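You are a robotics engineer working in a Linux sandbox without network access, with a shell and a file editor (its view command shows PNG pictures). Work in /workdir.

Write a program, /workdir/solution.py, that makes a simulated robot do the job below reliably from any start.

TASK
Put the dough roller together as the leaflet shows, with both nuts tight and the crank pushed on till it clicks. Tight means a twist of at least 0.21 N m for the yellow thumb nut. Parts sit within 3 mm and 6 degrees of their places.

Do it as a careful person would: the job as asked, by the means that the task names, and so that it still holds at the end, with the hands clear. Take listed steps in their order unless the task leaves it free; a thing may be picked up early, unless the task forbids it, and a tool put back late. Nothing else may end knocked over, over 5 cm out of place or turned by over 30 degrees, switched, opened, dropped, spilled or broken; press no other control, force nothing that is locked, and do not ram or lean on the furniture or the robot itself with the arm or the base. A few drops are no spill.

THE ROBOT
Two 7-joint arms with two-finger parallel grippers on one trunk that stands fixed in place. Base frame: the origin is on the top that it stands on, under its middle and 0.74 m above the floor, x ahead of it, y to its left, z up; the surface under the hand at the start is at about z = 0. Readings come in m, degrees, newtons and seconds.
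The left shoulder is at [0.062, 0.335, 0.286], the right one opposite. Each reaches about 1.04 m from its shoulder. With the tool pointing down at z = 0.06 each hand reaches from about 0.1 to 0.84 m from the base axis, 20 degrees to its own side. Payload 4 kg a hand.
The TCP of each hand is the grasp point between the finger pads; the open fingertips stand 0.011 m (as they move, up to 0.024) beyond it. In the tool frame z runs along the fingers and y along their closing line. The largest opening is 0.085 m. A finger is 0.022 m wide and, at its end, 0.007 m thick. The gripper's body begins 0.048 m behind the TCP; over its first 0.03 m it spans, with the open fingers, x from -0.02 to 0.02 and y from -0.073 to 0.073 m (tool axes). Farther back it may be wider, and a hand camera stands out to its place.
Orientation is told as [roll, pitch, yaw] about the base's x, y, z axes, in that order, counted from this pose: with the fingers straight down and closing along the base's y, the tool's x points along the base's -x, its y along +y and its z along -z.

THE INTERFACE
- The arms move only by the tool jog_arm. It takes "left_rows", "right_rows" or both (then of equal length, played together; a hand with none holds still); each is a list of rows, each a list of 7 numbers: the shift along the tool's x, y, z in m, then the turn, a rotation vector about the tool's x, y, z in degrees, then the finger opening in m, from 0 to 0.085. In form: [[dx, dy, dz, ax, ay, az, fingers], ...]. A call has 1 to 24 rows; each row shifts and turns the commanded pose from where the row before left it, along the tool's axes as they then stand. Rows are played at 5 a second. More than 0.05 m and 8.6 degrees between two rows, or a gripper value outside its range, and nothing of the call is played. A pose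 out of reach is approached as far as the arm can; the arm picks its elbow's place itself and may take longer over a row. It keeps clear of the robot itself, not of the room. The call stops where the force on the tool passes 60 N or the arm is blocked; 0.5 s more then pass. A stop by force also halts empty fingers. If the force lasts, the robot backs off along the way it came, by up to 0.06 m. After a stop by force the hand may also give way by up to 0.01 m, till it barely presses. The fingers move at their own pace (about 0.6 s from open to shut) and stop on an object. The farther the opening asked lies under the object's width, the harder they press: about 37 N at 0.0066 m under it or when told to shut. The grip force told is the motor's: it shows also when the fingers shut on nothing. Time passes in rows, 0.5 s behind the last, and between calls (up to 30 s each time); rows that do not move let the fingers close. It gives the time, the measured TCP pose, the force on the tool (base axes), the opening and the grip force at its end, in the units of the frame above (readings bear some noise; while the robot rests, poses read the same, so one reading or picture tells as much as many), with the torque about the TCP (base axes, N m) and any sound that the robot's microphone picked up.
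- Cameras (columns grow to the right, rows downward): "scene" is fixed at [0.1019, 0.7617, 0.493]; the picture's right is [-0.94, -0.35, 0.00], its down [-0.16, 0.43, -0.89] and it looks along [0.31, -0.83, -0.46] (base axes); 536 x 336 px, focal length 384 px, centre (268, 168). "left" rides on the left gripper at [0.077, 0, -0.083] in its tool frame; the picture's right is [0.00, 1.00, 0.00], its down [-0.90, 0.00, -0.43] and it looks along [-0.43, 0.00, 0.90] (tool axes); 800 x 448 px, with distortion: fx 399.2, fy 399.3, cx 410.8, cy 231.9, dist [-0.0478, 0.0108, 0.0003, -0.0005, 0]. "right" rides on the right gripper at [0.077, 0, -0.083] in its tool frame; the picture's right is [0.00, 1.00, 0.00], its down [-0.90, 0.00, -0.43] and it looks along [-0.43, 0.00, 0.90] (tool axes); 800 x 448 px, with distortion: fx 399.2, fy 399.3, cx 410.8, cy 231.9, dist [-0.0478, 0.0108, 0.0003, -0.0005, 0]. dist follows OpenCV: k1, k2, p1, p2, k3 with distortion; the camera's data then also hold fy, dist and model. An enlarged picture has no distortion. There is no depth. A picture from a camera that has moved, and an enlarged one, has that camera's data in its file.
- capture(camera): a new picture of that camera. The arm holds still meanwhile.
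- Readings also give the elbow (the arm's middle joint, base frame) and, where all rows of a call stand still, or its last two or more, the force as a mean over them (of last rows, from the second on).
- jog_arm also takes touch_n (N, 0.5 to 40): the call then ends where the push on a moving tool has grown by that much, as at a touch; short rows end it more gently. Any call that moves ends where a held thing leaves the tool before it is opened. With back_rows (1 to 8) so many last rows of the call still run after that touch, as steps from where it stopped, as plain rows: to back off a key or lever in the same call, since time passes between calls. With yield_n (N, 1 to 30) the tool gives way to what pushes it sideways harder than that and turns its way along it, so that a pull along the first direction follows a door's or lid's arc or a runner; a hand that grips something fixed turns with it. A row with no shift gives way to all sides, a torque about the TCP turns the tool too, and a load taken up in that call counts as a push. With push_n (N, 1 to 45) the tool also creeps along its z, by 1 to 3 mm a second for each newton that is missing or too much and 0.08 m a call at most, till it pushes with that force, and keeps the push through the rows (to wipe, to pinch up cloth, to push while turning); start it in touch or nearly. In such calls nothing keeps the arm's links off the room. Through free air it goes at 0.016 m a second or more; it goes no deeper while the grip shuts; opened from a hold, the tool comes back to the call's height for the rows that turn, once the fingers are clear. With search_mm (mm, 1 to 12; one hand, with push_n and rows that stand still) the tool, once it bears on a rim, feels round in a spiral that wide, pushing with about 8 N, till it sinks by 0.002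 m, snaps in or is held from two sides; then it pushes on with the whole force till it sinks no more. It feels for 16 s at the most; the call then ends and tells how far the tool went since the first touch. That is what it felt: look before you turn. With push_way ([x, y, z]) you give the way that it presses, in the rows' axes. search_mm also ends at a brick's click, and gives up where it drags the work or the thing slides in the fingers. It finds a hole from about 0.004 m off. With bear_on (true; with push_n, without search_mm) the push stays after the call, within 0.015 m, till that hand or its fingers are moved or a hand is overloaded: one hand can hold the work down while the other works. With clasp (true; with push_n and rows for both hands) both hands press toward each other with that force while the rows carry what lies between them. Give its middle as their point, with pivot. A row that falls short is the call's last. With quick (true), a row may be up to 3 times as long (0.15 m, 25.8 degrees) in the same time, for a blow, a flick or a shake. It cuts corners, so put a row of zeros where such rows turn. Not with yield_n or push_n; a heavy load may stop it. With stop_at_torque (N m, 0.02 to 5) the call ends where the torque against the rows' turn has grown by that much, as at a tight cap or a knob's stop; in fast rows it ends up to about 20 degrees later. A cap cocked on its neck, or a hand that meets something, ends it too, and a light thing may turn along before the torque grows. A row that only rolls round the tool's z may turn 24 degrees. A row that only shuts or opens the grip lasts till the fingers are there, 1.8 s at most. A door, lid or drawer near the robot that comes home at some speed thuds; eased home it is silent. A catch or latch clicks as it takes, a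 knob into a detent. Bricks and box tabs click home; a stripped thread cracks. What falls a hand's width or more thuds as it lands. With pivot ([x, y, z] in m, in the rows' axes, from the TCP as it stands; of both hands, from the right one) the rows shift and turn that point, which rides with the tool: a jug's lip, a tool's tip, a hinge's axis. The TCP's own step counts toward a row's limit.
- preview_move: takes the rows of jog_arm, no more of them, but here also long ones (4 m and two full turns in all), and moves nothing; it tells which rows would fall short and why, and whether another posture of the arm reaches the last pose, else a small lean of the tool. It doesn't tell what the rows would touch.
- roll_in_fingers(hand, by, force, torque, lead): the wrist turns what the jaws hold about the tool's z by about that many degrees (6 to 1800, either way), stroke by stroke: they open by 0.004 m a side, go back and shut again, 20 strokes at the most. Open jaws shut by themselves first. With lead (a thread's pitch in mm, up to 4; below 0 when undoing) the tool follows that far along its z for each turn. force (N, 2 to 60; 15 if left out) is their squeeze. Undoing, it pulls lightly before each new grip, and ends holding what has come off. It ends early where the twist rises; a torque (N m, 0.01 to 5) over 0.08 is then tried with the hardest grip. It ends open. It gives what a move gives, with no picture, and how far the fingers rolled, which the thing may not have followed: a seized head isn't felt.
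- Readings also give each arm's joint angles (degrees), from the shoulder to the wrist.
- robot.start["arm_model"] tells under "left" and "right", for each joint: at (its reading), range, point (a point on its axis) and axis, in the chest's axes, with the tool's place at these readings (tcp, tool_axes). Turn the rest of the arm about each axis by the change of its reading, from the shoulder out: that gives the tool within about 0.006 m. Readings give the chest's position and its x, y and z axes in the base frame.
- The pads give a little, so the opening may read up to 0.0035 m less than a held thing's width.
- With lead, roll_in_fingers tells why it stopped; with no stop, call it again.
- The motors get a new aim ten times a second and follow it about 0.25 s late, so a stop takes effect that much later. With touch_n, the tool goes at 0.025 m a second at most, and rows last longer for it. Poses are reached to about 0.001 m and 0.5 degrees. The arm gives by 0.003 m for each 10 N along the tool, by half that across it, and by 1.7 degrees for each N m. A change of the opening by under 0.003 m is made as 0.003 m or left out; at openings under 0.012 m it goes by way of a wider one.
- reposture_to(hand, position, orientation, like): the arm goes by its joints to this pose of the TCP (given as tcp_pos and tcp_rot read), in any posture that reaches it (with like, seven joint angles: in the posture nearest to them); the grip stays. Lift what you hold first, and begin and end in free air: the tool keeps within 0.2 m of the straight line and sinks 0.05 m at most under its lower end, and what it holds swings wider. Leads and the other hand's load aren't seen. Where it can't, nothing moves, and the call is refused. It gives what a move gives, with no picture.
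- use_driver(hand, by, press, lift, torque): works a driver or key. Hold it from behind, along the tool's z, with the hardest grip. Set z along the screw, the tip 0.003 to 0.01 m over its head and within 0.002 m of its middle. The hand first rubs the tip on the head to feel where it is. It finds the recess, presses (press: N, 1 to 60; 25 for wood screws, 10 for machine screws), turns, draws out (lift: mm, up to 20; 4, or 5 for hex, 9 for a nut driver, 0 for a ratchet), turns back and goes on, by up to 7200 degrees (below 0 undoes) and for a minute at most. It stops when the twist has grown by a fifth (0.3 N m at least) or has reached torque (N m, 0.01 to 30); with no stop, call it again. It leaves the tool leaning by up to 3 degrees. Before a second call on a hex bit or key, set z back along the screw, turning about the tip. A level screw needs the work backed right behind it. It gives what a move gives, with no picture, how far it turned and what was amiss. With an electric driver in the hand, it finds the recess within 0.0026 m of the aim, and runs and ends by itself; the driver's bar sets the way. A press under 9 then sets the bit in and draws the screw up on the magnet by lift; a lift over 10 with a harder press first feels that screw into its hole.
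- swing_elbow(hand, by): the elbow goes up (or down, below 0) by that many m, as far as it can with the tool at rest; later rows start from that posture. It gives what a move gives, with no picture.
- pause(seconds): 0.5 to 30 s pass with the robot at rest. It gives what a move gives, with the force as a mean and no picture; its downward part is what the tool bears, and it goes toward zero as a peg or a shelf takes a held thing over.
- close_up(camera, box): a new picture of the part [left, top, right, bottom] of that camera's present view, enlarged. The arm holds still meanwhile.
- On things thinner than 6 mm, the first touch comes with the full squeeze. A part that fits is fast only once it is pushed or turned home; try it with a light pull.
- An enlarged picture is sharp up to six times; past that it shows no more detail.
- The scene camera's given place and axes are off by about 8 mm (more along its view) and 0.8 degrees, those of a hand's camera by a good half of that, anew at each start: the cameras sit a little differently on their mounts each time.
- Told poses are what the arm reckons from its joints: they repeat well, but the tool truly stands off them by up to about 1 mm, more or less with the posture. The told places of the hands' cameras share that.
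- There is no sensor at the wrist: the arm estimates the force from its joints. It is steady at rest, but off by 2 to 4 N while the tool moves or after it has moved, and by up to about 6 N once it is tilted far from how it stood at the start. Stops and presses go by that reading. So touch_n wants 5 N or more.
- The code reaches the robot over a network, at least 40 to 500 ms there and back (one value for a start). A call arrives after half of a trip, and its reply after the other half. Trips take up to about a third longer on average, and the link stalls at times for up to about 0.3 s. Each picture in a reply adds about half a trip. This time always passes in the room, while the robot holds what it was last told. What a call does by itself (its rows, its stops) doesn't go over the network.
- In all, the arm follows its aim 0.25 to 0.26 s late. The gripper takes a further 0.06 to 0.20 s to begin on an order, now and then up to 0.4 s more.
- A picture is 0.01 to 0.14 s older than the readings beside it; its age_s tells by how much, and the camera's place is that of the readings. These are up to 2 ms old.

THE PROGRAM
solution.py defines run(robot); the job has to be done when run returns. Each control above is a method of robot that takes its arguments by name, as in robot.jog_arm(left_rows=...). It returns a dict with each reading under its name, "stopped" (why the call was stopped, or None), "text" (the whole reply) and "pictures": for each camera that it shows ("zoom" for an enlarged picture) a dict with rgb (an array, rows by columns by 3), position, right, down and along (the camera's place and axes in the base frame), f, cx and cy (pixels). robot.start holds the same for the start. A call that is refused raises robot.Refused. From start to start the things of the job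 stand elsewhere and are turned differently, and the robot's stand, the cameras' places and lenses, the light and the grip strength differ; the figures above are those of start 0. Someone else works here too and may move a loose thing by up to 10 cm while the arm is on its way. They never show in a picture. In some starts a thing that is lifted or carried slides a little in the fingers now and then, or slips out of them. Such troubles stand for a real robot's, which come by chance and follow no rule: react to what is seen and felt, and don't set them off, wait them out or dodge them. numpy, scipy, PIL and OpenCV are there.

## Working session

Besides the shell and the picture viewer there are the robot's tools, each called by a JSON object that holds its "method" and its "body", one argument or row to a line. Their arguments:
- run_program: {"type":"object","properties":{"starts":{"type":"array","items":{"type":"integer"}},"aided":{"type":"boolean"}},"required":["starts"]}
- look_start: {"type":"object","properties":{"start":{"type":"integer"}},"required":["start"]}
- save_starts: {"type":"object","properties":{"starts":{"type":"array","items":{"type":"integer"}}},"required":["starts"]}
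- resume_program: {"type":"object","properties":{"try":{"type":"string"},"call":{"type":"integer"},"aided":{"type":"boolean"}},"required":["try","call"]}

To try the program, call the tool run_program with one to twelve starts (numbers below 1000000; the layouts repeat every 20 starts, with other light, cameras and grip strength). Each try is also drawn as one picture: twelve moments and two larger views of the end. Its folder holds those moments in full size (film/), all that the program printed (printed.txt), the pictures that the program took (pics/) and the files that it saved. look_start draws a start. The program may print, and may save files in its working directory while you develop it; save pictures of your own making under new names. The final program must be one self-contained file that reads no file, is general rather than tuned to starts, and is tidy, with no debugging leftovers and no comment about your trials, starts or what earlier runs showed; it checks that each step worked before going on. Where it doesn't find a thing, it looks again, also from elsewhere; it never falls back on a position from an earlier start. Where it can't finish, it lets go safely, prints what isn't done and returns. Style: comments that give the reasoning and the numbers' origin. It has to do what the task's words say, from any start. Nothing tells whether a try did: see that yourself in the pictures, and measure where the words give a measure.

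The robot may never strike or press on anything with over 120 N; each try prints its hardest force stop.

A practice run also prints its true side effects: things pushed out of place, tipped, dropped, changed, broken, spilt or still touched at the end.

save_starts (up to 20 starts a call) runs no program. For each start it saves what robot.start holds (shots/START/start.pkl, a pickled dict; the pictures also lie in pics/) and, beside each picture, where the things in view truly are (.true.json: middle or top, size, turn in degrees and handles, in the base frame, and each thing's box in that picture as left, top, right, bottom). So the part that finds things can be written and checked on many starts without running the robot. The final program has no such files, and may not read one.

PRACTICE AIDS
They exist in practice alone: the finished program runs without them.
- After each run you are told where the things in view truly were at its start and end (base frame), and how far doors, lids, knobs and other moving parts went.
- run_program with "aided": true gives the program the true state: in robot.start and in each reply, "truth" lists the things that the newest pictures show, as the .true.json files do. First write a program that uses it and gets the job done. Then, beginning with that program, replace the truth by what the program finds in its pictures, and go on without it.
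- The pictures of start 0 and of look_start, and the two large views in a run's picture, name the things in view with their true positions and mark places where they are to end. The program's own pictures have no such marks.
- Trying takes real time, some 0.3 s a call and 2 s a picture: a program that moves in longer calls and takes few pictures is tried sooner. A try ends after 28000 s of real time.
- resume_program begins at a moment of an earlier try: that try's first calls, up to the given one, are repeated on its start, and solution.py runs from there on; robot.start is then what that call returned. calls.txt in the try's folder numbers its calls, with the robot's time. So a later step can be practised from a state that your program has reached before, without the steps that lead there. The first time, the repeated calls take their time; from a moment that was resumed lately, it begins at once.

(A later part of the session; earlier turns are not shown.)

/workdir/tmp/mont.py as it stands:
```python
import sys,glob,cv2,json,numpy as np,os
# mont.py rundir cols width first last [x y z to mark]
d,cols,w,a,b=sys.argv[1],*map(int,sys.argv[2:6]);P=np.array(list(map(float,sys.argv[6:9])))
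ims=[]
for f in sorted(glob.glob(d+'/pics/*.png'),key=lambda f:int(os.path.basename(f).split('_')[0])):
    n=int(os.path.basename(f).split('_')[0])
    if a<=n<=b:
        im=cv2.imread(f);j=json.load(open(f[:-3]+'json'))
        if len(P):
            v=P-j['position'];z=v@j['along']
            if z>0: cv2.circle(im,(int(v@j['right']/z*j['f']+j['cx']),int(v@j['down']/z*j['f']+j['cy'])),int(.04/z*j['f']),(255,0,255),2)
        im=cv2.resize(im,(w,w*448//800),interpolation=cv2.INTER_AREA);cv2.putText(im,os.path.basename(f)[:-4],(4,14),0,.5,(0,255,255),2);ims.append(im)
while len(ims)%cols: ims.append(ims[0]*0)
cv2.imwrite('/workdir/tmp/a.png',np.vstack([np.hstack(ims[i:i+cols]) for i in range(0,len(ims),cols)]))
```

{"method": "run_program", "body": {
  "starts": [400,401,402,403,404,405,406,407,408,409]
}}

```text
start 400: the program ran to its end; ended at 790 s after 449 calls; force stops 0; side effects: none; picture: runs/034_start400/film.png
truly, at the start (base frame, m): white bearing block middle [0.478, 0.048, 0.013], turned 60.0 degrees; white bearing block middle [0.141, -0.175, 0.013], turned 20.0 degrees; red bearing block middle [0.195, 0.188, 0.021], turned -136.0 degrees; red bearing block middle [0.42, -0.23, 0.021], turned -102.0 degrees; blue bearing block middle [0.419, -0.515, 0.015], turned 158.0 degrees; steel roller middle [0.403, 0.21, 0.034], turned 13.0 degrees; wooden roller middle [0.478, 0.242, 0.034], turned 13.0 degrees; top plate middle [0.298, -0.367, 0.015], turned 10.0 degrees; feed table middle [0.469, -0.094, 0.013], turned -115.0 degrees; crank middle [0.556, -0.252, 0.012], turned -9.0 degrees; yellow thumb nut middle [0.491, -0.495, 0.009], turned 108.0 degrees; yellow thumb nut middle [0.48, -0.222, 0.009], turned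 -86.0 degrees; leaflet middle [0.648, 0.027, 0.133], turned -89.0 degrees; roller rest middle [0.439, 0.233, 0.018], turned -77.0 degrees; dough roller frame middle [0.315, -0.04, 0.084], turned -90.0 degrees
truly, at the end (base frame, m): white bearing block middle [0.335, -0.115, 0.063], turned 89.0 degrees; red bearing block middle [0.405, 0.266, 0.02], turned 63.0 degrees; blue bearing block middle [0.274, 0.334, 0.015], turned 27.0 degrees; blue bearing block middle [0.419, -0.515, 0.015], turned 158.0 degrees; steel roller middle [0.336, -0.056, 0.076], turned 1.0 degrees; wooden roller middle [0.401, 0.421, 0.02], turned 180.0 degrees; top plate middle [0.298, -0.367, 0.015], turned 10.0 degrees; feed table middle [0.469, -0.094, 0.013], turned -115.0 degrees; crank middle [0.556, -0.252, 0.012], turned -9.0 degrees; yellow thumb nut middle [0.491, -0.495, 0.009], turned 108.0 degrees; yellow thumb nut middle [0.48, -0.222, 0.009], turned -86.0 degrees
Trouble: the white block lies otherwise than it seemed.
Trouble: the right arm stopped on its way: stopped (right hand): the held thing left the tool; the commanded pose is now the measured one.
Stopped: the red block could not be mounted. Not mounted: red block, wooden roller, blue block, blue block, top plate, thumb nut, thumb nut, feed table, crank

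start 401: the program ran to its end; ended at 1585 s after 549 calls; force stops 0; side effects: none; picture: runs/034_start401/film.png
truly, at the start (base frame, m): white bearing block middle [0.069, 0.148, 0.013], turned 88.0 degrees; white bearing block middle [0.273, -0.437, 0.013], turned -46.0 degrees; red bearing block middle [0.084, 0.215, 0.021], turned -107.0 degrees; red bearing block middle [0.441, -0.478, 0.021], turned -37.0 degrees; blue bearing block middle [0.228, 0.09, 0.015], turned -125.0 degrees; blue bearing block middle [0.252, -0.342, 0.015], turned -51.0 degrees; steel roller middle [0.323, 0.127, 0.034], turned 6.0 degrees; wooden roller middle [0.401, 0.15, 0.034], turned 6.0 degrees; top plate middle [0.418, -0.329, 0.015], turned -6.0 degrees; feed table middle [0.133, -0.113, 0.013], turned -131.0 degrees; crank middle [0.544, -0.492, 0.012], turned -3.0 degrees; yellow thumb nut middle [0.463, -0.155, 0.009], turned -12.0 degrees; leaflet middle [0.624, -0.125, 0.133], turned -90.0 degrees; roller rest middle [0.361, 0.146, 0.018], turned -84.0 degrees; dough roller frame middle [0.315, -0.14, 0.084], turned -90.0 degrees
truly, at the end (base frame, m): white bearing block middle [0.335, -0.064, 0.063], turned -90.0 degrees; white bearing block middle [0.336, -0.214, 0.063], turned -90.0 degrees; red bearing block middle [0.335, -0.215, 0.098], turned -90.0 degrees; red bearing block middle [0.335, -0.064, 0.098], turned 90.0 degrees; blue bearing block middle [0.335, -0.065, 0.134], turned -90.0 degrees; blue bearing block middle [0.335, -0.215, 0.134], turned 90.0 degrees; steel roller middle [0.335, -0.154, 0.076], turned -180.0 degrees; wooden roller middle [0.336, -0.14, 0.119], turned 3.0 degrees; top plate middle [0.335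, -0.14, 0.165], turned 90.0 degrees; feed table middle [0.273, -0.14, 0.103], turned -90.0 degrees; crank middle [0.335, -0.278, 0.051], turned 179.0 degrees; yellow thumb nut middle [0.357, -0.215, 0.166], turned 15.0 degrees; yellow thumb nut middle [0.314, -0.065, 0.166], turned -35.0 degrees
The dough roller is put together.

start 402: the program ran to its end; ended at 1492 s after 570 calls; force stops 0; side effects: none; picture: runs/034_start402/film.png
truly, at the start (base frame, m): white bearing block middle [0.197, 0.353, 0.013], turned -118.0 degrees; white bearing block middle [0.358, -0.37, 0.013], turned 36.0 degrees; red bearing block middle [0.3, 0.311, 0.021], turned -100.0 degrees; red bearing block middle [0.46, -0.419, 0.021], turned 117.0 degrees; blue bearing block middle [0.165, 0.204, 0.015], turned 148.0 degrees; blue bearing block middle [0.453, -0.063, 0.015], turned 124.0 degrees; steel roller middle [0.389, 0.282, 0.034], turned 10.0 degrees; wooden roller middle [0.465, 0.31, 0.034], turned 10.0 degrees; top plate middle [0.309, -0.188, 0.015], turned -110.0 degrees; feed table middle [0.46, 0.077, 0.013], turned 96.0 degrees; crank middle [0.518, -0.279, 0.012], turned 27.0 degrees; yellow thumb nut middle [0.191, 0.049, 0.009], turned -69.0 degrees; yellow thumb nut middle [0.077, -0.206, 0.009], turned 169.0 degrees; roller rest middle [0.426, 0.303, 0.018], turned -80.0 degrees; leaflet middle [0.644, 0.06, 0.133], turned -90.0 degrees; dough roller frame middle [0.315, 0.06, 0.084], turned -90.0 degrees
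truly, at the end (base frame, m): white bearing block middle [0.334, -0.015, 0.063], turned -90.0 degrees; white bearing block middle [0.335, 0.136, 0.063], turned 90.0 degrees; red bearing block middle [0.334, -0.016, 0.098], turned 90.0 degrees; red bearing block middle [0.335, 0.136, 0.098], turned 90.0 degrees; blue bearing block middle [0.335, -0.015, 0.134], turned 90.0 degrees; steel roller middle [0.334, 0.045, 0.076], turned 180.0 degrees; wooden roller middle [0.335, 0.06, 0.119], turned 176.0 degrees; top plate middle [0.335, 0.06, 0.165], turned -90.0 degrees; feed table middle [0.273, 0.06, 0.103], turned -90.0 degrees; crank middle [0.333, -0.079, 0.051], turned 179.0 degrees; yellow thumb nut middle [0.356, -0.015, 0.166], turned 142.0 degrees; roller rest middle [0.425, 0.303, 0.018], turned -80.0 degrees
Trouble: the white block lies otherwise than it seemed.
The dough roller is put together.

start 403: the program ran to its end; ended at 1991 s after 704 calls; force stops 0; side effects: none; picture: runs/034_start403/film.png
truly, at the start (base frame, m): white bearing block middle [0.121, 0.106, 0.013], turned 128.0 degrees; red bearing block middle [0.047, 0.12, 0.021], turned -46.0 degrees; red bearing block middle [0.064, -0.119, 0.021], turned -24.0 degrees; blue bearing block middle [0.191, -0.046, 0.015], turned 174.0 degrees; steel roller middle [0.27, 0.396, 0.034], turned -24.0 degrees; wooden roller middle [0.349, 0.377, 0.034], turned -24.0 degrees; top plate middle [0.26, -0.349, 0.015], turned 7.0 degrees; feed table middle [0.397, -0.082, 0.013], turned -91.0 degrees; crank middle [0.513, -0.188, 0.012], turned -16.0 degrees; yellow thumb nut middle [0.254, -0.133, 0.009], turned 13.0 degrees; yellow thumb nut middle [0.286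, -0.035, 0.009], turned -128.0 degrees; leaflet middle [0.559, 0.147, 0.133], turned -90.0 degrees; dough roller frame middle [0.265, 0.11, 0.084], turned -90.0 degrees; roller rest middle [0.313, 0.393, 0.018], turned -114.0 degrees
truly, at the end (base frame, m): white bearing block middle [0.284, 0.186, 0.063], turned 90.0 degrees; white bearing block middle [0.285, 0.035, 0.063], turned -90.0 degrees; red bearing block middle [0.284, 0.035, 0.098], turned -90.0 degrees; red bearing block middle [0.284, 0.186, 0.098], turned 90.0 degrees; blue bearing block middle [0.285, 0.035, 0.134], turned -90.0 degrees; steel roller middle [0.284, 0.095, 0.076], turned -180.0 degrees; wooden roller middle [0.285, 0.109, 0.119], turned 176.0 degrees; top plate middle [0.285, 0.11, 0.165], turned 90.0 degrees; feed table middle [0.222, 0.11, 0.103], turned -90.0 degrees; crank middle [0.284, -0.029, 0.051], turned 178.0 degrees; yellow thumb nut middle [0.306, 0.035, 0.166], turned -141.0 degrees; roller rest middle [0.313, 0.393, 0.018], turned -114.0 degrees
Trouble: the right arm stopped on its way: stopped (right hand): the held thing left the tool; the commanded pose is now the measured one.
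Trouble: the right arm stopped on its way: stopped (right hand): the held thing left the tool; the commanded pose is now the measured one.
The dough roller is put together.

start 404: the program ran to its end; ended at 1547 s after 566 calls; force stops 0; side effects: none; picture: runs/034_start404/film.png
truly, at the start (base frame, m): white bearing block middle [0.161, 0.273, 0.013], turned -22.0 degrees; white bearing block middle [0.167, 0.196, 0.013], turned 174.0 degrees; red bearing block middle [0.565, 0.357, 0.021], turned -34.0 degrees; red bearing block middle [0.128, 0.056, 0.021], turned -76.0 degrees; blue bearing block middle [0.116, 0.171, 0.015], turned 104.0 degrees; blue bearing block middle [0.432, -0.228, 0.015], turned 81.0 degrees; steel roller middle [0.334, 0.36, 0.034], turned 8.0 degrees; wooden roller middle [0.412, 0.385, 0.034], turned 7.0 degrees; top plate middle [0.345, -0.103, 0.015], turned -105.0 degrees; feed table middle [0.463, -0.033, 0.013], turned -86.0 degrees; crank middle [0.539, -0.236, 0.012], turned 0.0 degrees; yellow thumb nut middle [0.297, -0.316, 0.009], turned 70.0 degrees; yellow thumb nut middle [0.234, -0.181, 0.009], turned 12.0 degrees; roller rest middle [0.372, 0.38, 0.018], turned -83.0 degrees; dough roller frame middle [0.315, 0.11, 0.084], turned -90.0 degrees; leaflet middle [0.639, 0.041, 0.133], turned -91.0 degrees
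truly, at the end (base frame, m): white bearing block middle [0.336, 0.035, 0.063], turned 90.0 degrees; white bearing block middle [0.335, 0.186, 0.063], turned 90.0 degrees; red bearing block middle [0.335, 0.186, 0.098], turned -90.0 degrees; red bearing block middle [0.335, 0.035, 0.098], turned 91.0 degrees; blue bearing block middle [0.335, 0.035, 0.134], turned -89.0 degrees; steel roller middle [0.335, 0.096, 0.076], turned -180.0 degrees; wooden roller middle [0.335, 0.11, 0.119], turned 176.0 degrees; top plate middle [0.335, 0.11, 0.165], turned -90.0 degrees; feed table middle [0.272, 0.11, 0.103], turned -90.0 degrees; crank middle [0.334, -0.029, 0.051], turned 180.0 degrees; yellow thumb nut middle [0.356, 0.035, 0.166], turned 47.0 degrees; yellow thumb nut middle [0.313, 0.185, 0.166], turned -10.0 degrees; roller rest middle [0.372, 0.38, 0.018], turned -83.0 degrees
The dough roller is put together.

start 405: the program ran to its end; ended at 1737 s after 577 calls; force stops 0; side effects: none; picture: runs/034_start405/film.png
truly, at the start (base frame, m): white bearing block middle [0.195, 0.19, 0.013], turned 43.0 degrees; white bearing block middle [0.136, -0.178, 0.013], turned 166.0 degrees; red bearing block middle [0.443, 0.104, 0.021], turned -101.0 degrees; red bearing block middle [0.202, -0.103, 0.021], turned -18.0 degrees; blue bearing block middle [0.233, 0.241, 0.015], turned -76.0 degrees; blue bearing block middle [0.111, -0.059, 0.015], turned -46.0 degrees; steel roller middle [0.342, 0.255, 0.034], turned 19.0 degrees; wooden roller middle [0.414, 0.294, 0.034], turned 19.0 degrees; top plate middle [0.321, -0.214, 0.015], turned 92.0 degrees; feed table middle [0.441, -0.164, 0.013], turned -98.0 degrees; crank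 middle [0.551, -0.246, 0.012], turned -23.0 degrees; leaflet middle [0.637, 0.109, 0.133], turned -92.0 degrees; dough roller frame middle [0.315, 0.01, 0.084], turned -90.0 degrees; roller rest middle [0.376, 0.282, 0.018], turned -72.0 degrees
truly, at the end (base frame, m): white bearing block middle [0.335, 0.086, 0.063], turned -90.0 degrees; white bearing block middle [0.336, -0.065, 0.063], turned -90.0 degrees; red bearing block middle [0.336, 0.086, 0.098], turned -90.0 degrees; red bearing block middle [0.335, -0.065, 0.098], turned 90.0 degrees; blue bearing block middle [0.335, -0.065, 0.134], turned -90.0 degrees; steel roller middle [0.335, -0.005, 0.076], turned -180.0 degrees; wooden roller middle [0.336, 0.01, 0.119], turned 177.0 degrees; top plate middle [0.335, 0.01, 0.165], turned 90.0 degrees; feed table middle [0.273, 0.01, 0.103], turned -90.0 degrees; crank middle [0.335, -0.129, 0.051], turned 179.0 degrees; yellow thumb nut middle [0.313, 0.085, 0.166], turned 84.0 degrees; roller rest middle [0.376, 0.282, 0.018], turned -72.0 degrees
Trouble: the white block lies otherwise than it seemed.
The dough roller is put together.

start 406: the program ran to its end; ended at 1598 s after 544 calls; force stops 0; side effects: none; picture: runs/034_start406/film.png
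truly, at the start (base frame, m): white bearing block middle [0.196, 0.257, 0.013], turned -141.0 degrees; white bearing block middle [0.116, 0.002, 0.013], turned -173.0 degrees; red bearing block middle [0.489, 0.313, 0.021], turned 164.0 degrees; red bearing block middle [0.076, -0.218, 0.021], turned -20.0 degrees; blue bearing block middle [0.148, 0.472, 0.015], turned -61.0 degrees; blue bearing block middle [0.19, -0.133, 0.015], turned -155.0 degrees; steel roller middle [0.311, 0.406, 0.034], turned 12.0 degrees; wooden roller middle [0.387, 0.437, 0.034], turned 12.0 degrees; top plate middle [0.359, -0.09, 0.015], turned -110.0 degrees; feed table middle [0.329, -0.279, 0.013], turned -87.0 degrees; crank middle [0.474, -0.145, 0.012], turned -1.0 degrees; yellow thumb nut middle [0.502, -0.034, 0.009], turned 150.0 degrees; yellow thumb nut middle [0.447, 0.164, 0.009], turned 117.0 degrees; leaflet middle [0.653, 0.14, 0.133], turned -90.0 degrees; dough roller frame middle [0.315, 0.16, 0.084], turned -90.0 degrees; roller rest middle [0.347, 0.429, 0.018], turned -78.0 degrees
truly, at the end (base frame, m): white bearing block middle [0.335, 0.236, 0.063], turned 90.0 degrees; white bearing block middle [0.336, 0.085, 0.063], turned -90.0 degrees; red bearing block middle [0.335, 0.236, 0.098], turned -90.0 degrees; red bearing block middle [0.335, 0.085, 0.098], turned -90.0 degrees; blue bearing block middle [0.335, 0.085, 0.134], turned 90.0 degrees; blue bearing block middle [0.335, 0.235, 0.134], turned -90.0 degrees; steel roller middle [0.335, 0.145, 0.076], turned -180.0 degrees; wooden roller middle [0.336, 0.16, 0.119], turned 177.0 degrees; top plate middle [0.336, 0.161, 0.164], turned -90.0 degrees; feed table middle [0.273, 0.161, 0.103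], turned -90.0 degrees; crank middle [0.335, 0.021, 0.051], turned 180.0 degrees; yellow thumb nut middle [0.356, 0.085, 0.166], turned 133.0 degrees; yellow thumb nut middle [0.313, 0.235, 0.166], turned 98.0 degrees; roller rest middle [0.347, 0.429, 0.018], turned -78.0 degrees
Trouble: the blue block lies otherwise than it seemed.
The dough roller is put together.

start 407: the program ran to its end; ended at 1582 s after 613 calls; force stops 0; side effects: none; picture: runs/034_start407/film.png
truly, at the start (base frame, m): white bearing block middle [0.381, 0.164, 0.013], turned 21.0 degrees; white bearing block middle [0.134, 0.09, 0.013], turned 21.0 degrees; red bearing block middle [0.444, 0.295, 0.021], turned 96.0 degrees; red bearing block middle [0.062, 0.103, 0.021], turned 117.0 degrees; blue bearing block middle [0.122, -0.027, 0.015], turned -107.0 degrees; steel roller middle [0.257, 0.346, 0.034], turned -21.0 degrees; wooden roller middle [0.337, 0.331, 0.034], turned -21.0 degrees; top plate middle [0.278, -0.203, 0.015], turned 83.0 degrees; feed table middle [0.241, -0.055, 0.013], turned 178.0 degrees; crank middle [0.426, -0.248, 0.012], turned -17.0 degrees; yellow thumb nut middle [-0.009, -0.214, 0.009], turned -163.0 degrees; yellow thumb nut middle [0.138, -0.226, 0.009], turned 79.0 degrees; leaflet middle [0.597, 0.059, 0.133], turned -92.0 degrees; dough roller frame middle [0.265, 0.11, 0.084], turned -90.0 degrees; roller rest middle [0.3, 0.346, 0.018], turned -111.0 degrees
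truly, at the end (base frame, m): white bearing block middle [0.285, 0.035, 0.063], turned 90.0 degrees; white bearing block middle [0.285, 0.186, 0.063], turned -90.0 degrees; red bearing block middle [0.285, 0.186, 0.098], turned 90.0 degrees; red bearing block middle [0.285, 0.036, 0.098], turned 90.0 degrees; blue bearing block middle [0.285, 0.036, 0.134], turned -90.0 degrees; steel roller middle [0.284, 0.095, 0.076], turned -180.0 degrees; wooden roller middle [0.286, 0.111, 0.119], turned 3.0 degrees; top plate middle [0.285, 0.11, 0.165], turned 90.0 degrees; feed table middle [0.222, 0.111, 0.103], turned -90.0 degrees; crank middle [0.284, -0.029, 0.051], turned 177.0 degrees; yellow thumb nut middle [0.306, 0.035, 0.166], turned -62.0 degrees; yellow thumb nut middle [0.263, 0.185, 0.166], turned 37.0 degrees; roller rest middle [0.3, 0.346, 0.018], turned -111.0 degrees
Trouble: the top plate lies otherwise than it seemed.
Trouble: the top plate lies otherwise than it seemed.
The dough roller is put together.

start 408: the program ran to its end; ended at 1454 s after 567 calls; force stops 0; side effects: none; picture: runs/034_start408/film.png
truly, at the start (base frame, m): white bearing block middle [0.489, 0.085, 0.013], turned -33.0 degrees; white bearing block middle [0.44, -0.037, 0.013], turned 98.0 degrees; red bearing block middle [0.112, 0.149, 0.021], turned 128.0 degrees; red bearing block middle [0.214, -0.405, 0.021], turned -82.0 degrees; blue bearing block middle [0.538, 0.362, 0.015], turned -82.0 degrees; blue bearing block middle [0.251, -0.172, 0.015], turned -53.0 degrees; steel roller middle [0.313, 0.231, 0.034], turned 15.0 degrees; wooden roller middle [0.387, 0.265, 0.034], turned 14.0 degrees; top plate middle [0.363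, -0.245, 0.015], turned -86.0 degrees; feed table middle [0.157, -0.105, 0.013], turned 67.0 degrees; crank middle [0.559, -0.301, 0.012], turned -25.0 degrees; yellow thumb nut middle [0.193, -0.266, 0.009], turned 141.0 degrees; yellow thumb nut middle [0.441, -0.135, 0.009], turned -126.0 degrees; leaflet middle [0.638, 0.036, 0.133], turned -90.0 degrees; roller rest middle [0.348, 0.255, 0.018], turned -76.0 degrees; dough roller frame middle [0.315, 0.01, 0.084], turned -90.0 degrees
truly, at the end (base frame, m): white bearing block middle [0.336, -0.065, 0.063], turned 90.0 degrees; red bearing block middle [0.336, -0.065, 0.098], turned 91.0 degrees; blue bearing block middle [0.335, -0.064, 0.134], turned 90.0 degrees; steel roller middle [0.335, -0.004, 0.076], turned -180.0 degrees; wooden roller middle [0.335, 0.01, 0.119], turned 176.0 degrees; top plate middle [0.335, 0.01, 0.165], turned -90.0 degrees; feed table middle [0.273, 0.009, 0.103], turned -90.0 degrees; crank middle [0.334, -0.128, 0.051], turned 180.0 degrees; yellow thumb nut middle [0.357, -0.065, 0.166], turned 119.0 degrees; roller rest middle [0.348, 0.255, 0.018], turned -76.0 degrees
Trouble: the red block lies otherwise than it seemed.
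Trouble: the left hand stopped short: stopped in row 6 (left hand): the held thing left the tool; the commanded pose is now the measured one.
Trouble: the left hand stopped short: stopped in row 7 (left hand): the held thing left the tool; the commanded pose is now the measured one.
The dough roller is put together.

start 409: the program ran to its end; ended at 1438 s after 526 calls; force stops 0; side effects: none; picture: runs/034_start409/film.png
truly, at the start (base frame, m): white bearing block middle [0.405, 0.371, 0.013], turned -11.0 degrees; white bearing block middle [0.212, -0.052, 0.013], turned -116.0 degrees; red bearing block middle [0.168, 0.391, 0.021], turned 138.0 degrees; red bearing block middle [0.3, 0.011, 0.021], turned -112.0 degrees; blue bearing block middle [0.421, 0.171, 0.015], turned 139.0 degrees; blue bearing block middle [0.088, -0.123, 0.015], turned 177.0 degrees; steel roller middle [0.246, 0.447, 0.034], turned -1.0 degrees; wooden roller middle [0.326, 0.461, 0.034], turned -1.0 degrees; top plate middle [0.288, -0.114, 0.015], turned -88.0 degrees; feed table middle [0.407, 0.006, 0.013], turned 95.0 degrees; crank middle [0.452, -0.198, 0.012], turned -6.0 degrees; yellow thumb nut middle [0.223, -0.142, 0.009], turned -179.0 degrees; yellow thumb nut middle [0.417, 0.109, 0.009], turned 118.0 degrees; dough roller frame middle [0.265, 0.16, 0.084], turned -90.0 degrees; leaflet middle [0.565, 0.155, 0.133], turned -92.0 degrees; roller rest middle [0.286, 0.461, 0.018], turned -91.0 degrees
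truly, at the end (base frame, m): white bearing block middle [0.286, 0.085, 0.063], turned 90.0 degrees; white bearing block middle [0.286, 0.236, 0.063], turned 90.0 degrees; red bearing block middle [0.285, 0.085, 0.098], turned 90.0 degrees; red bearing block middle [0.286, 0.236, 0.098], turned -90.0 degrees; blue bearing block middle [0.285, 0.085, 0.134], turned -90.0 degrees; steel roller middle [0.285, 0.145, 0.076], turned 180.0 degrees; wooden roller middle [0.286, 0.16, 0.119], turned 177.0 degrees; top plate middle [0.286, 0.159, 0.165], turned -90.0 degrees; feed table middle [0.224, 0.161, 0.103], turned -90.0 degrees; crank middle [0.285, 0.021, 0.051], turned 179.0 degrees; yellow thumb nut middle [0.307, 0.085, 0.166], turned 167.0 degrees; yellow thumb nut middle [0.264, 0.235, 0.166], turned 107.0 degrees; roller rest middle [0.286, 0.461, 0.018], turned -91.0 degrees
Trouble: the left hand stopped short: stopped in row 7 (left hand): the held thing left the tool; the commanded pose is now the measured one.
The dough roller is put together.
```

```bash
cd /workdir && d=runs/034_start400; ls $d/pics/*.png | xargs -n1 basename | sed 's/.png//' | awk -F_ '$1>180' | tr '\n' ' '; python3 tmp/mont.py $d 7 270 215 400
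```

```text
190_zoom 198_right 202_right 206_zoom 212_zoom 216_zoom 226_zoom 230_right 234_right 238_zoom 249_left 253_zoom 256_zoom 259_zoom 264_left 268_left 272_zoom 275_zoom 282_left 285_left 289_left 293_zoom 296_zoom 303_left 306_left 310_left 314_zoom 318_zoom 324_left 327_left 331_left 336_zoom 339_zoom 345_left 348_left 352_left 357_zoom 360_zoom 366_left 370_left 374_left 379_zoom 382_zoom 388_left 392_left 396_left 400_zoom 404_zoom 410_left 414_left 418_left 422_zoom 425_zoom 432_left 435_left 439_left 443_zoom 446_zoom 452_left 456_left 460_left 464_zoom 467_zoom 473_left 477_left 481_left 486_zoom 489_zoom 495_left 
```

View /workdir/tmp/a.png

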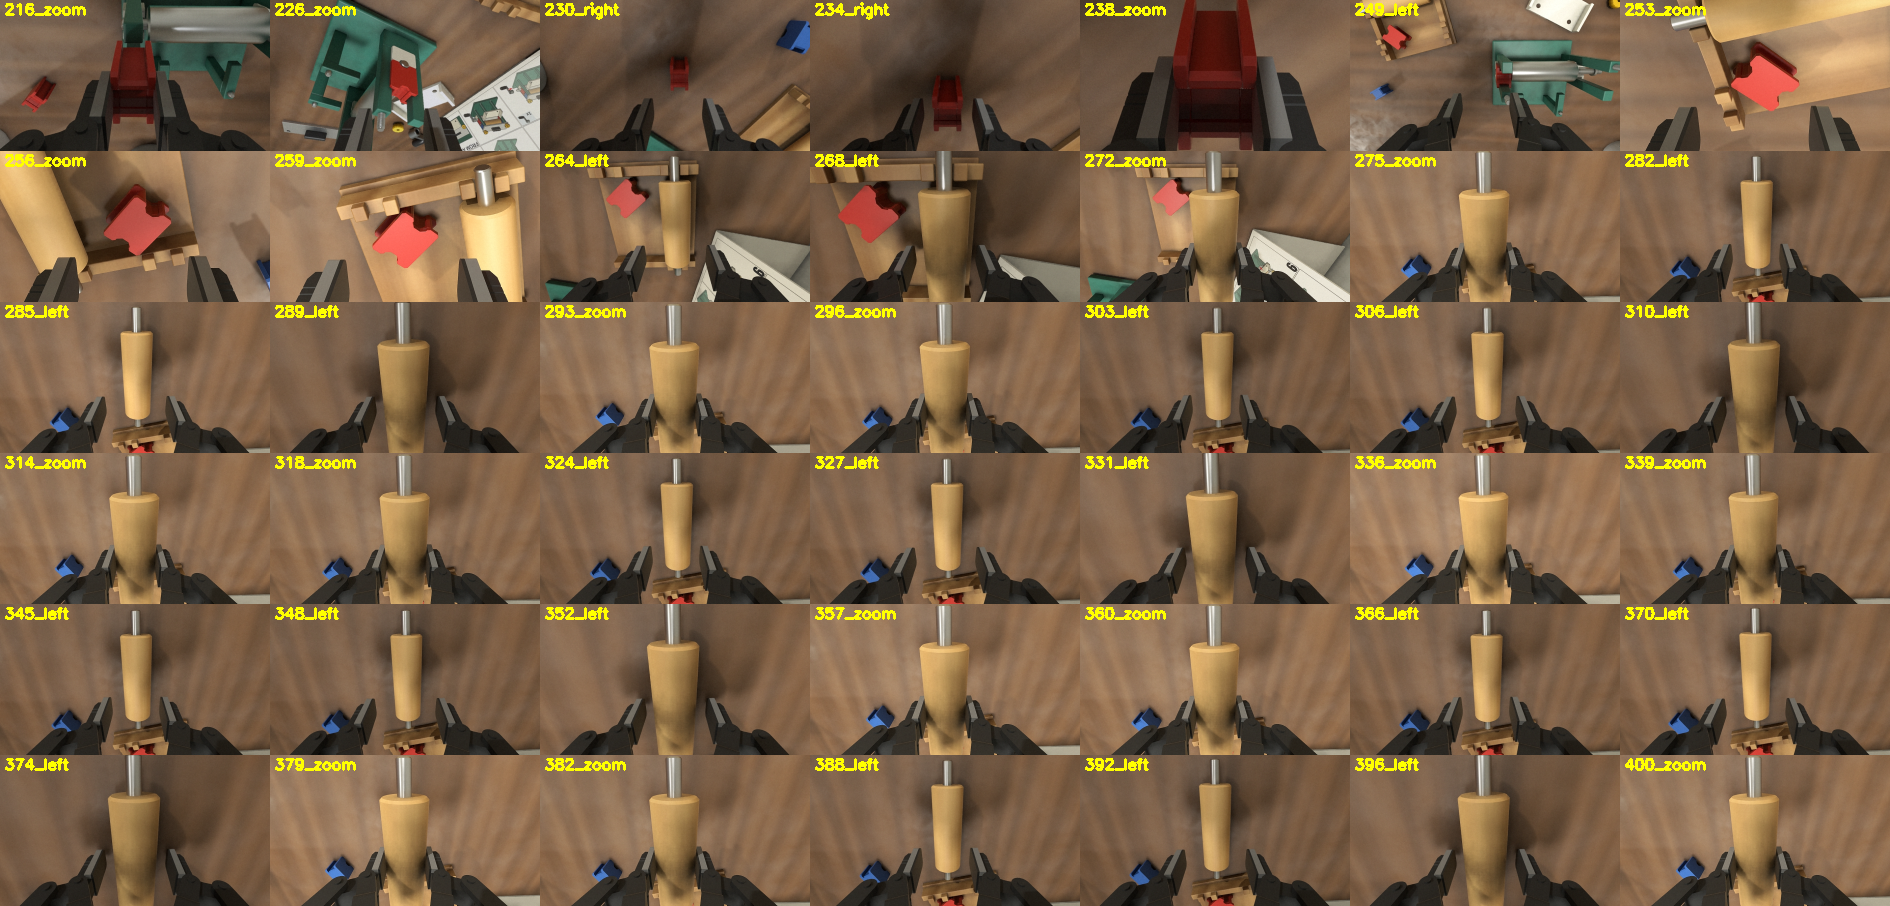

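```bash
cd /workdir && cmp solution.py bak/final_034.py && wc -l solution.py && cat tmp/endpics.py && python3 tmp/endpics.py runs/034_start40[1-9] && ls -la tmp/a.png
```

```text
2234 solution.py
import sys,glob,cv2,numpy as np,os
# per run: the check picture after the feed table (most green+yellow+blue late picture), the two nut checks, the last picture
rows=[]
for d in sys.argv[1:]:
    fs=sorted(glob.glob(d+'/pics/*.png'),key=lambda f:int(os.path.basename(f).split('_')[0]))
    def sc(f):
        h=cv2.cvtColor(cv2.imread(f),cv2.COLOR_BGR2HSV);H,S,V=[h[...,i].astype(int) for i in range(3)]
        return ((H>19)&(H<32)&(S>150)&(V>110)).sum(),((H>100)&(H<125)&(S>110)&(V>25)).sum()
    late=fs[-34:];s=np.array([sc(f) for f in late]);m=np.minimum(s[:,0],s[:,1]*2)
    good=[f for f,k in zip(late,m) if k>500][-2:]
    good=[fs[-1]]*(2-len(good))+good+[fs[-1]]
    row=[]
    for f in good:
        im=cv2.resize(cv2.imread(f),(320,180),interpolation=cv2.INTER_AREA)
        cv2.putText(im,d[-3:]+' '+os.path.basename(f)[:3],(4,14),0,.5,(0,255,255),2);row.append(im)
    rows.append(np.hstack(row))
if len(rows)%2: rows.append(rows[0]*0)
n=len(rows)//2
cv2.imwrite('tmp/a.png',np.hstack([np.vstack(rows[:n]),np.vstack(rows[n:])]))
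-rw-r--r-- 1 agent agent 2403779 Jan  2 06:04 tmp/a.png
```

View /workdir/tmp/a.png

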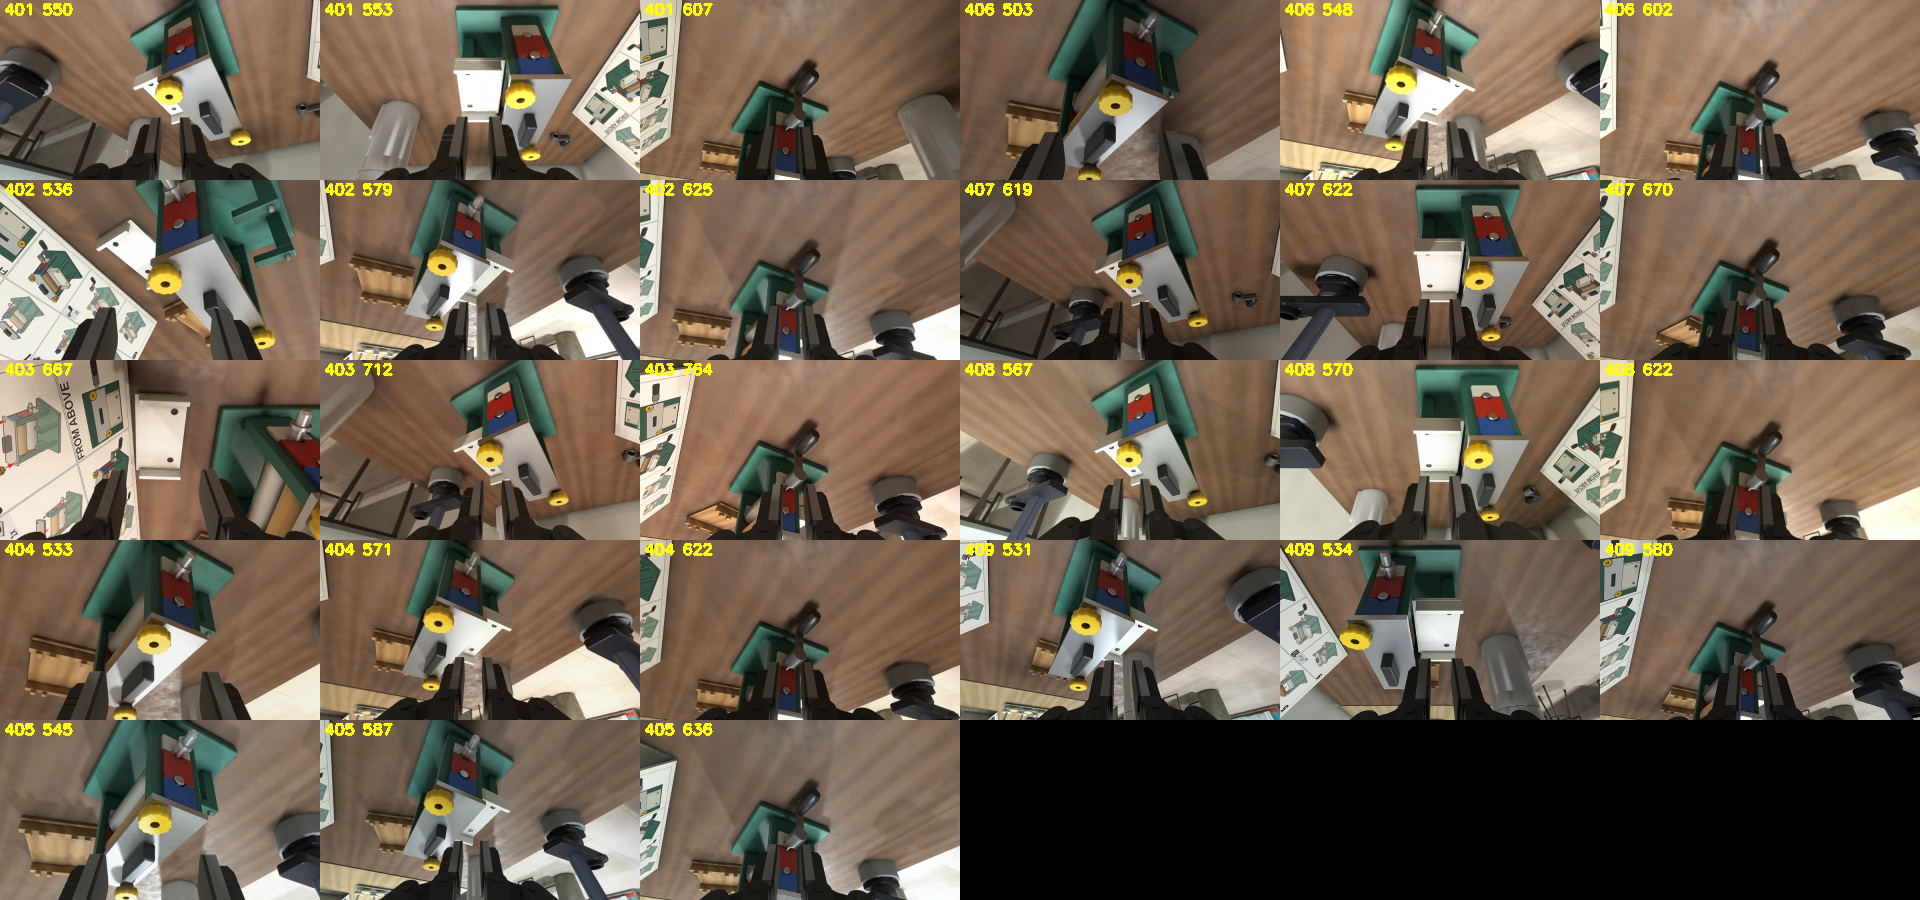

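```bash
cd /workdir && for d in runs/034_start40*; do echo "== $d"; ls $d; tail -n 12 $d/printed.txt | cut -c1-200; done
```

```text
== runs/034_start400
calls.txt
film
film.png
pics
printed.txt
solution.py
Trouble: the white block lies otherwise than it seemed.
Trouble: the right arm stopped on its way: stopped (right hand): the held thing left the tool; the commanded pose is now the measured one.
Stopped: the red block could not be mounted. Not mounted: red block, wooden roller, blue block, blue block, top plate, thumb nut, thumb nut, feed table, crank
== runs/034_start401
calls.txt
film
film.png
pics
printed.txt
solution.py
The dough roller is put together.
== runs/034_start402
calls.txt
film
film.png
pics
printed.txt
solution.py
Trouble: the white block lies otherwise than it seemed.
The dough roller is put together.
== runs/034_start403
calls.txt
film
film.png
pics
printed.txt
solution.py
Trouble: the right arm stopped on its way: stopped (right hand): the held thing left the tool; the commanded pose is now the measured one.
Trouble: the right arm stopped on its way: stopped (right hand): the held thing left the tool; the commanded pose is now the measured one.
The dough roller is put together.
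== runs/034_start404
calls.txt
film
film.png
pics
printed.txt
solution.py
The dough roller is put together.
== runs/034_start405
calls.txt
film
film.png
pics
printed.txt
solution.py
Trouble: the white block lies otherwise than it seemed.
The dough roller is put together.
== runs/034_start406
calls.txt
film
film.png
pics
printed.txt
solution.py
Trouble: the blue block lies otherwise than it seemed.
The dough roller is put together.
== runs/034_start407
calls.txt
film
film.png
pics
printed.txt
solution.py
Trouble: the top plate lies otherwise than it seemed.
Trouble: the top plate lies otherwise than it seemed.
The dough roller is put together.
== runs/034_start408
calls.txt
film
film.png
pics
printed.txt
solution.py
Trouble: the red block lies otherwise than it seemed.
Trouble: the left hand stopped short: stopped in row 6 (left hand): the held thing left the tool; the commanded pose is now the measured one.
Trouble: the left hand stopped short: stopped in row 7 (left hand): the held thing left the tool; the commanded pose is now the measured one.
The dough roller is put together.
== runs/034_start409
calls.txt
film
film.png
pics
printed.txt
solution.py
Trouble: the left hand stopped short: stopped in row 7 (left hand): the held thing left the tool; the commanded pose is now the measured one.
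The dough roller is put together.
```

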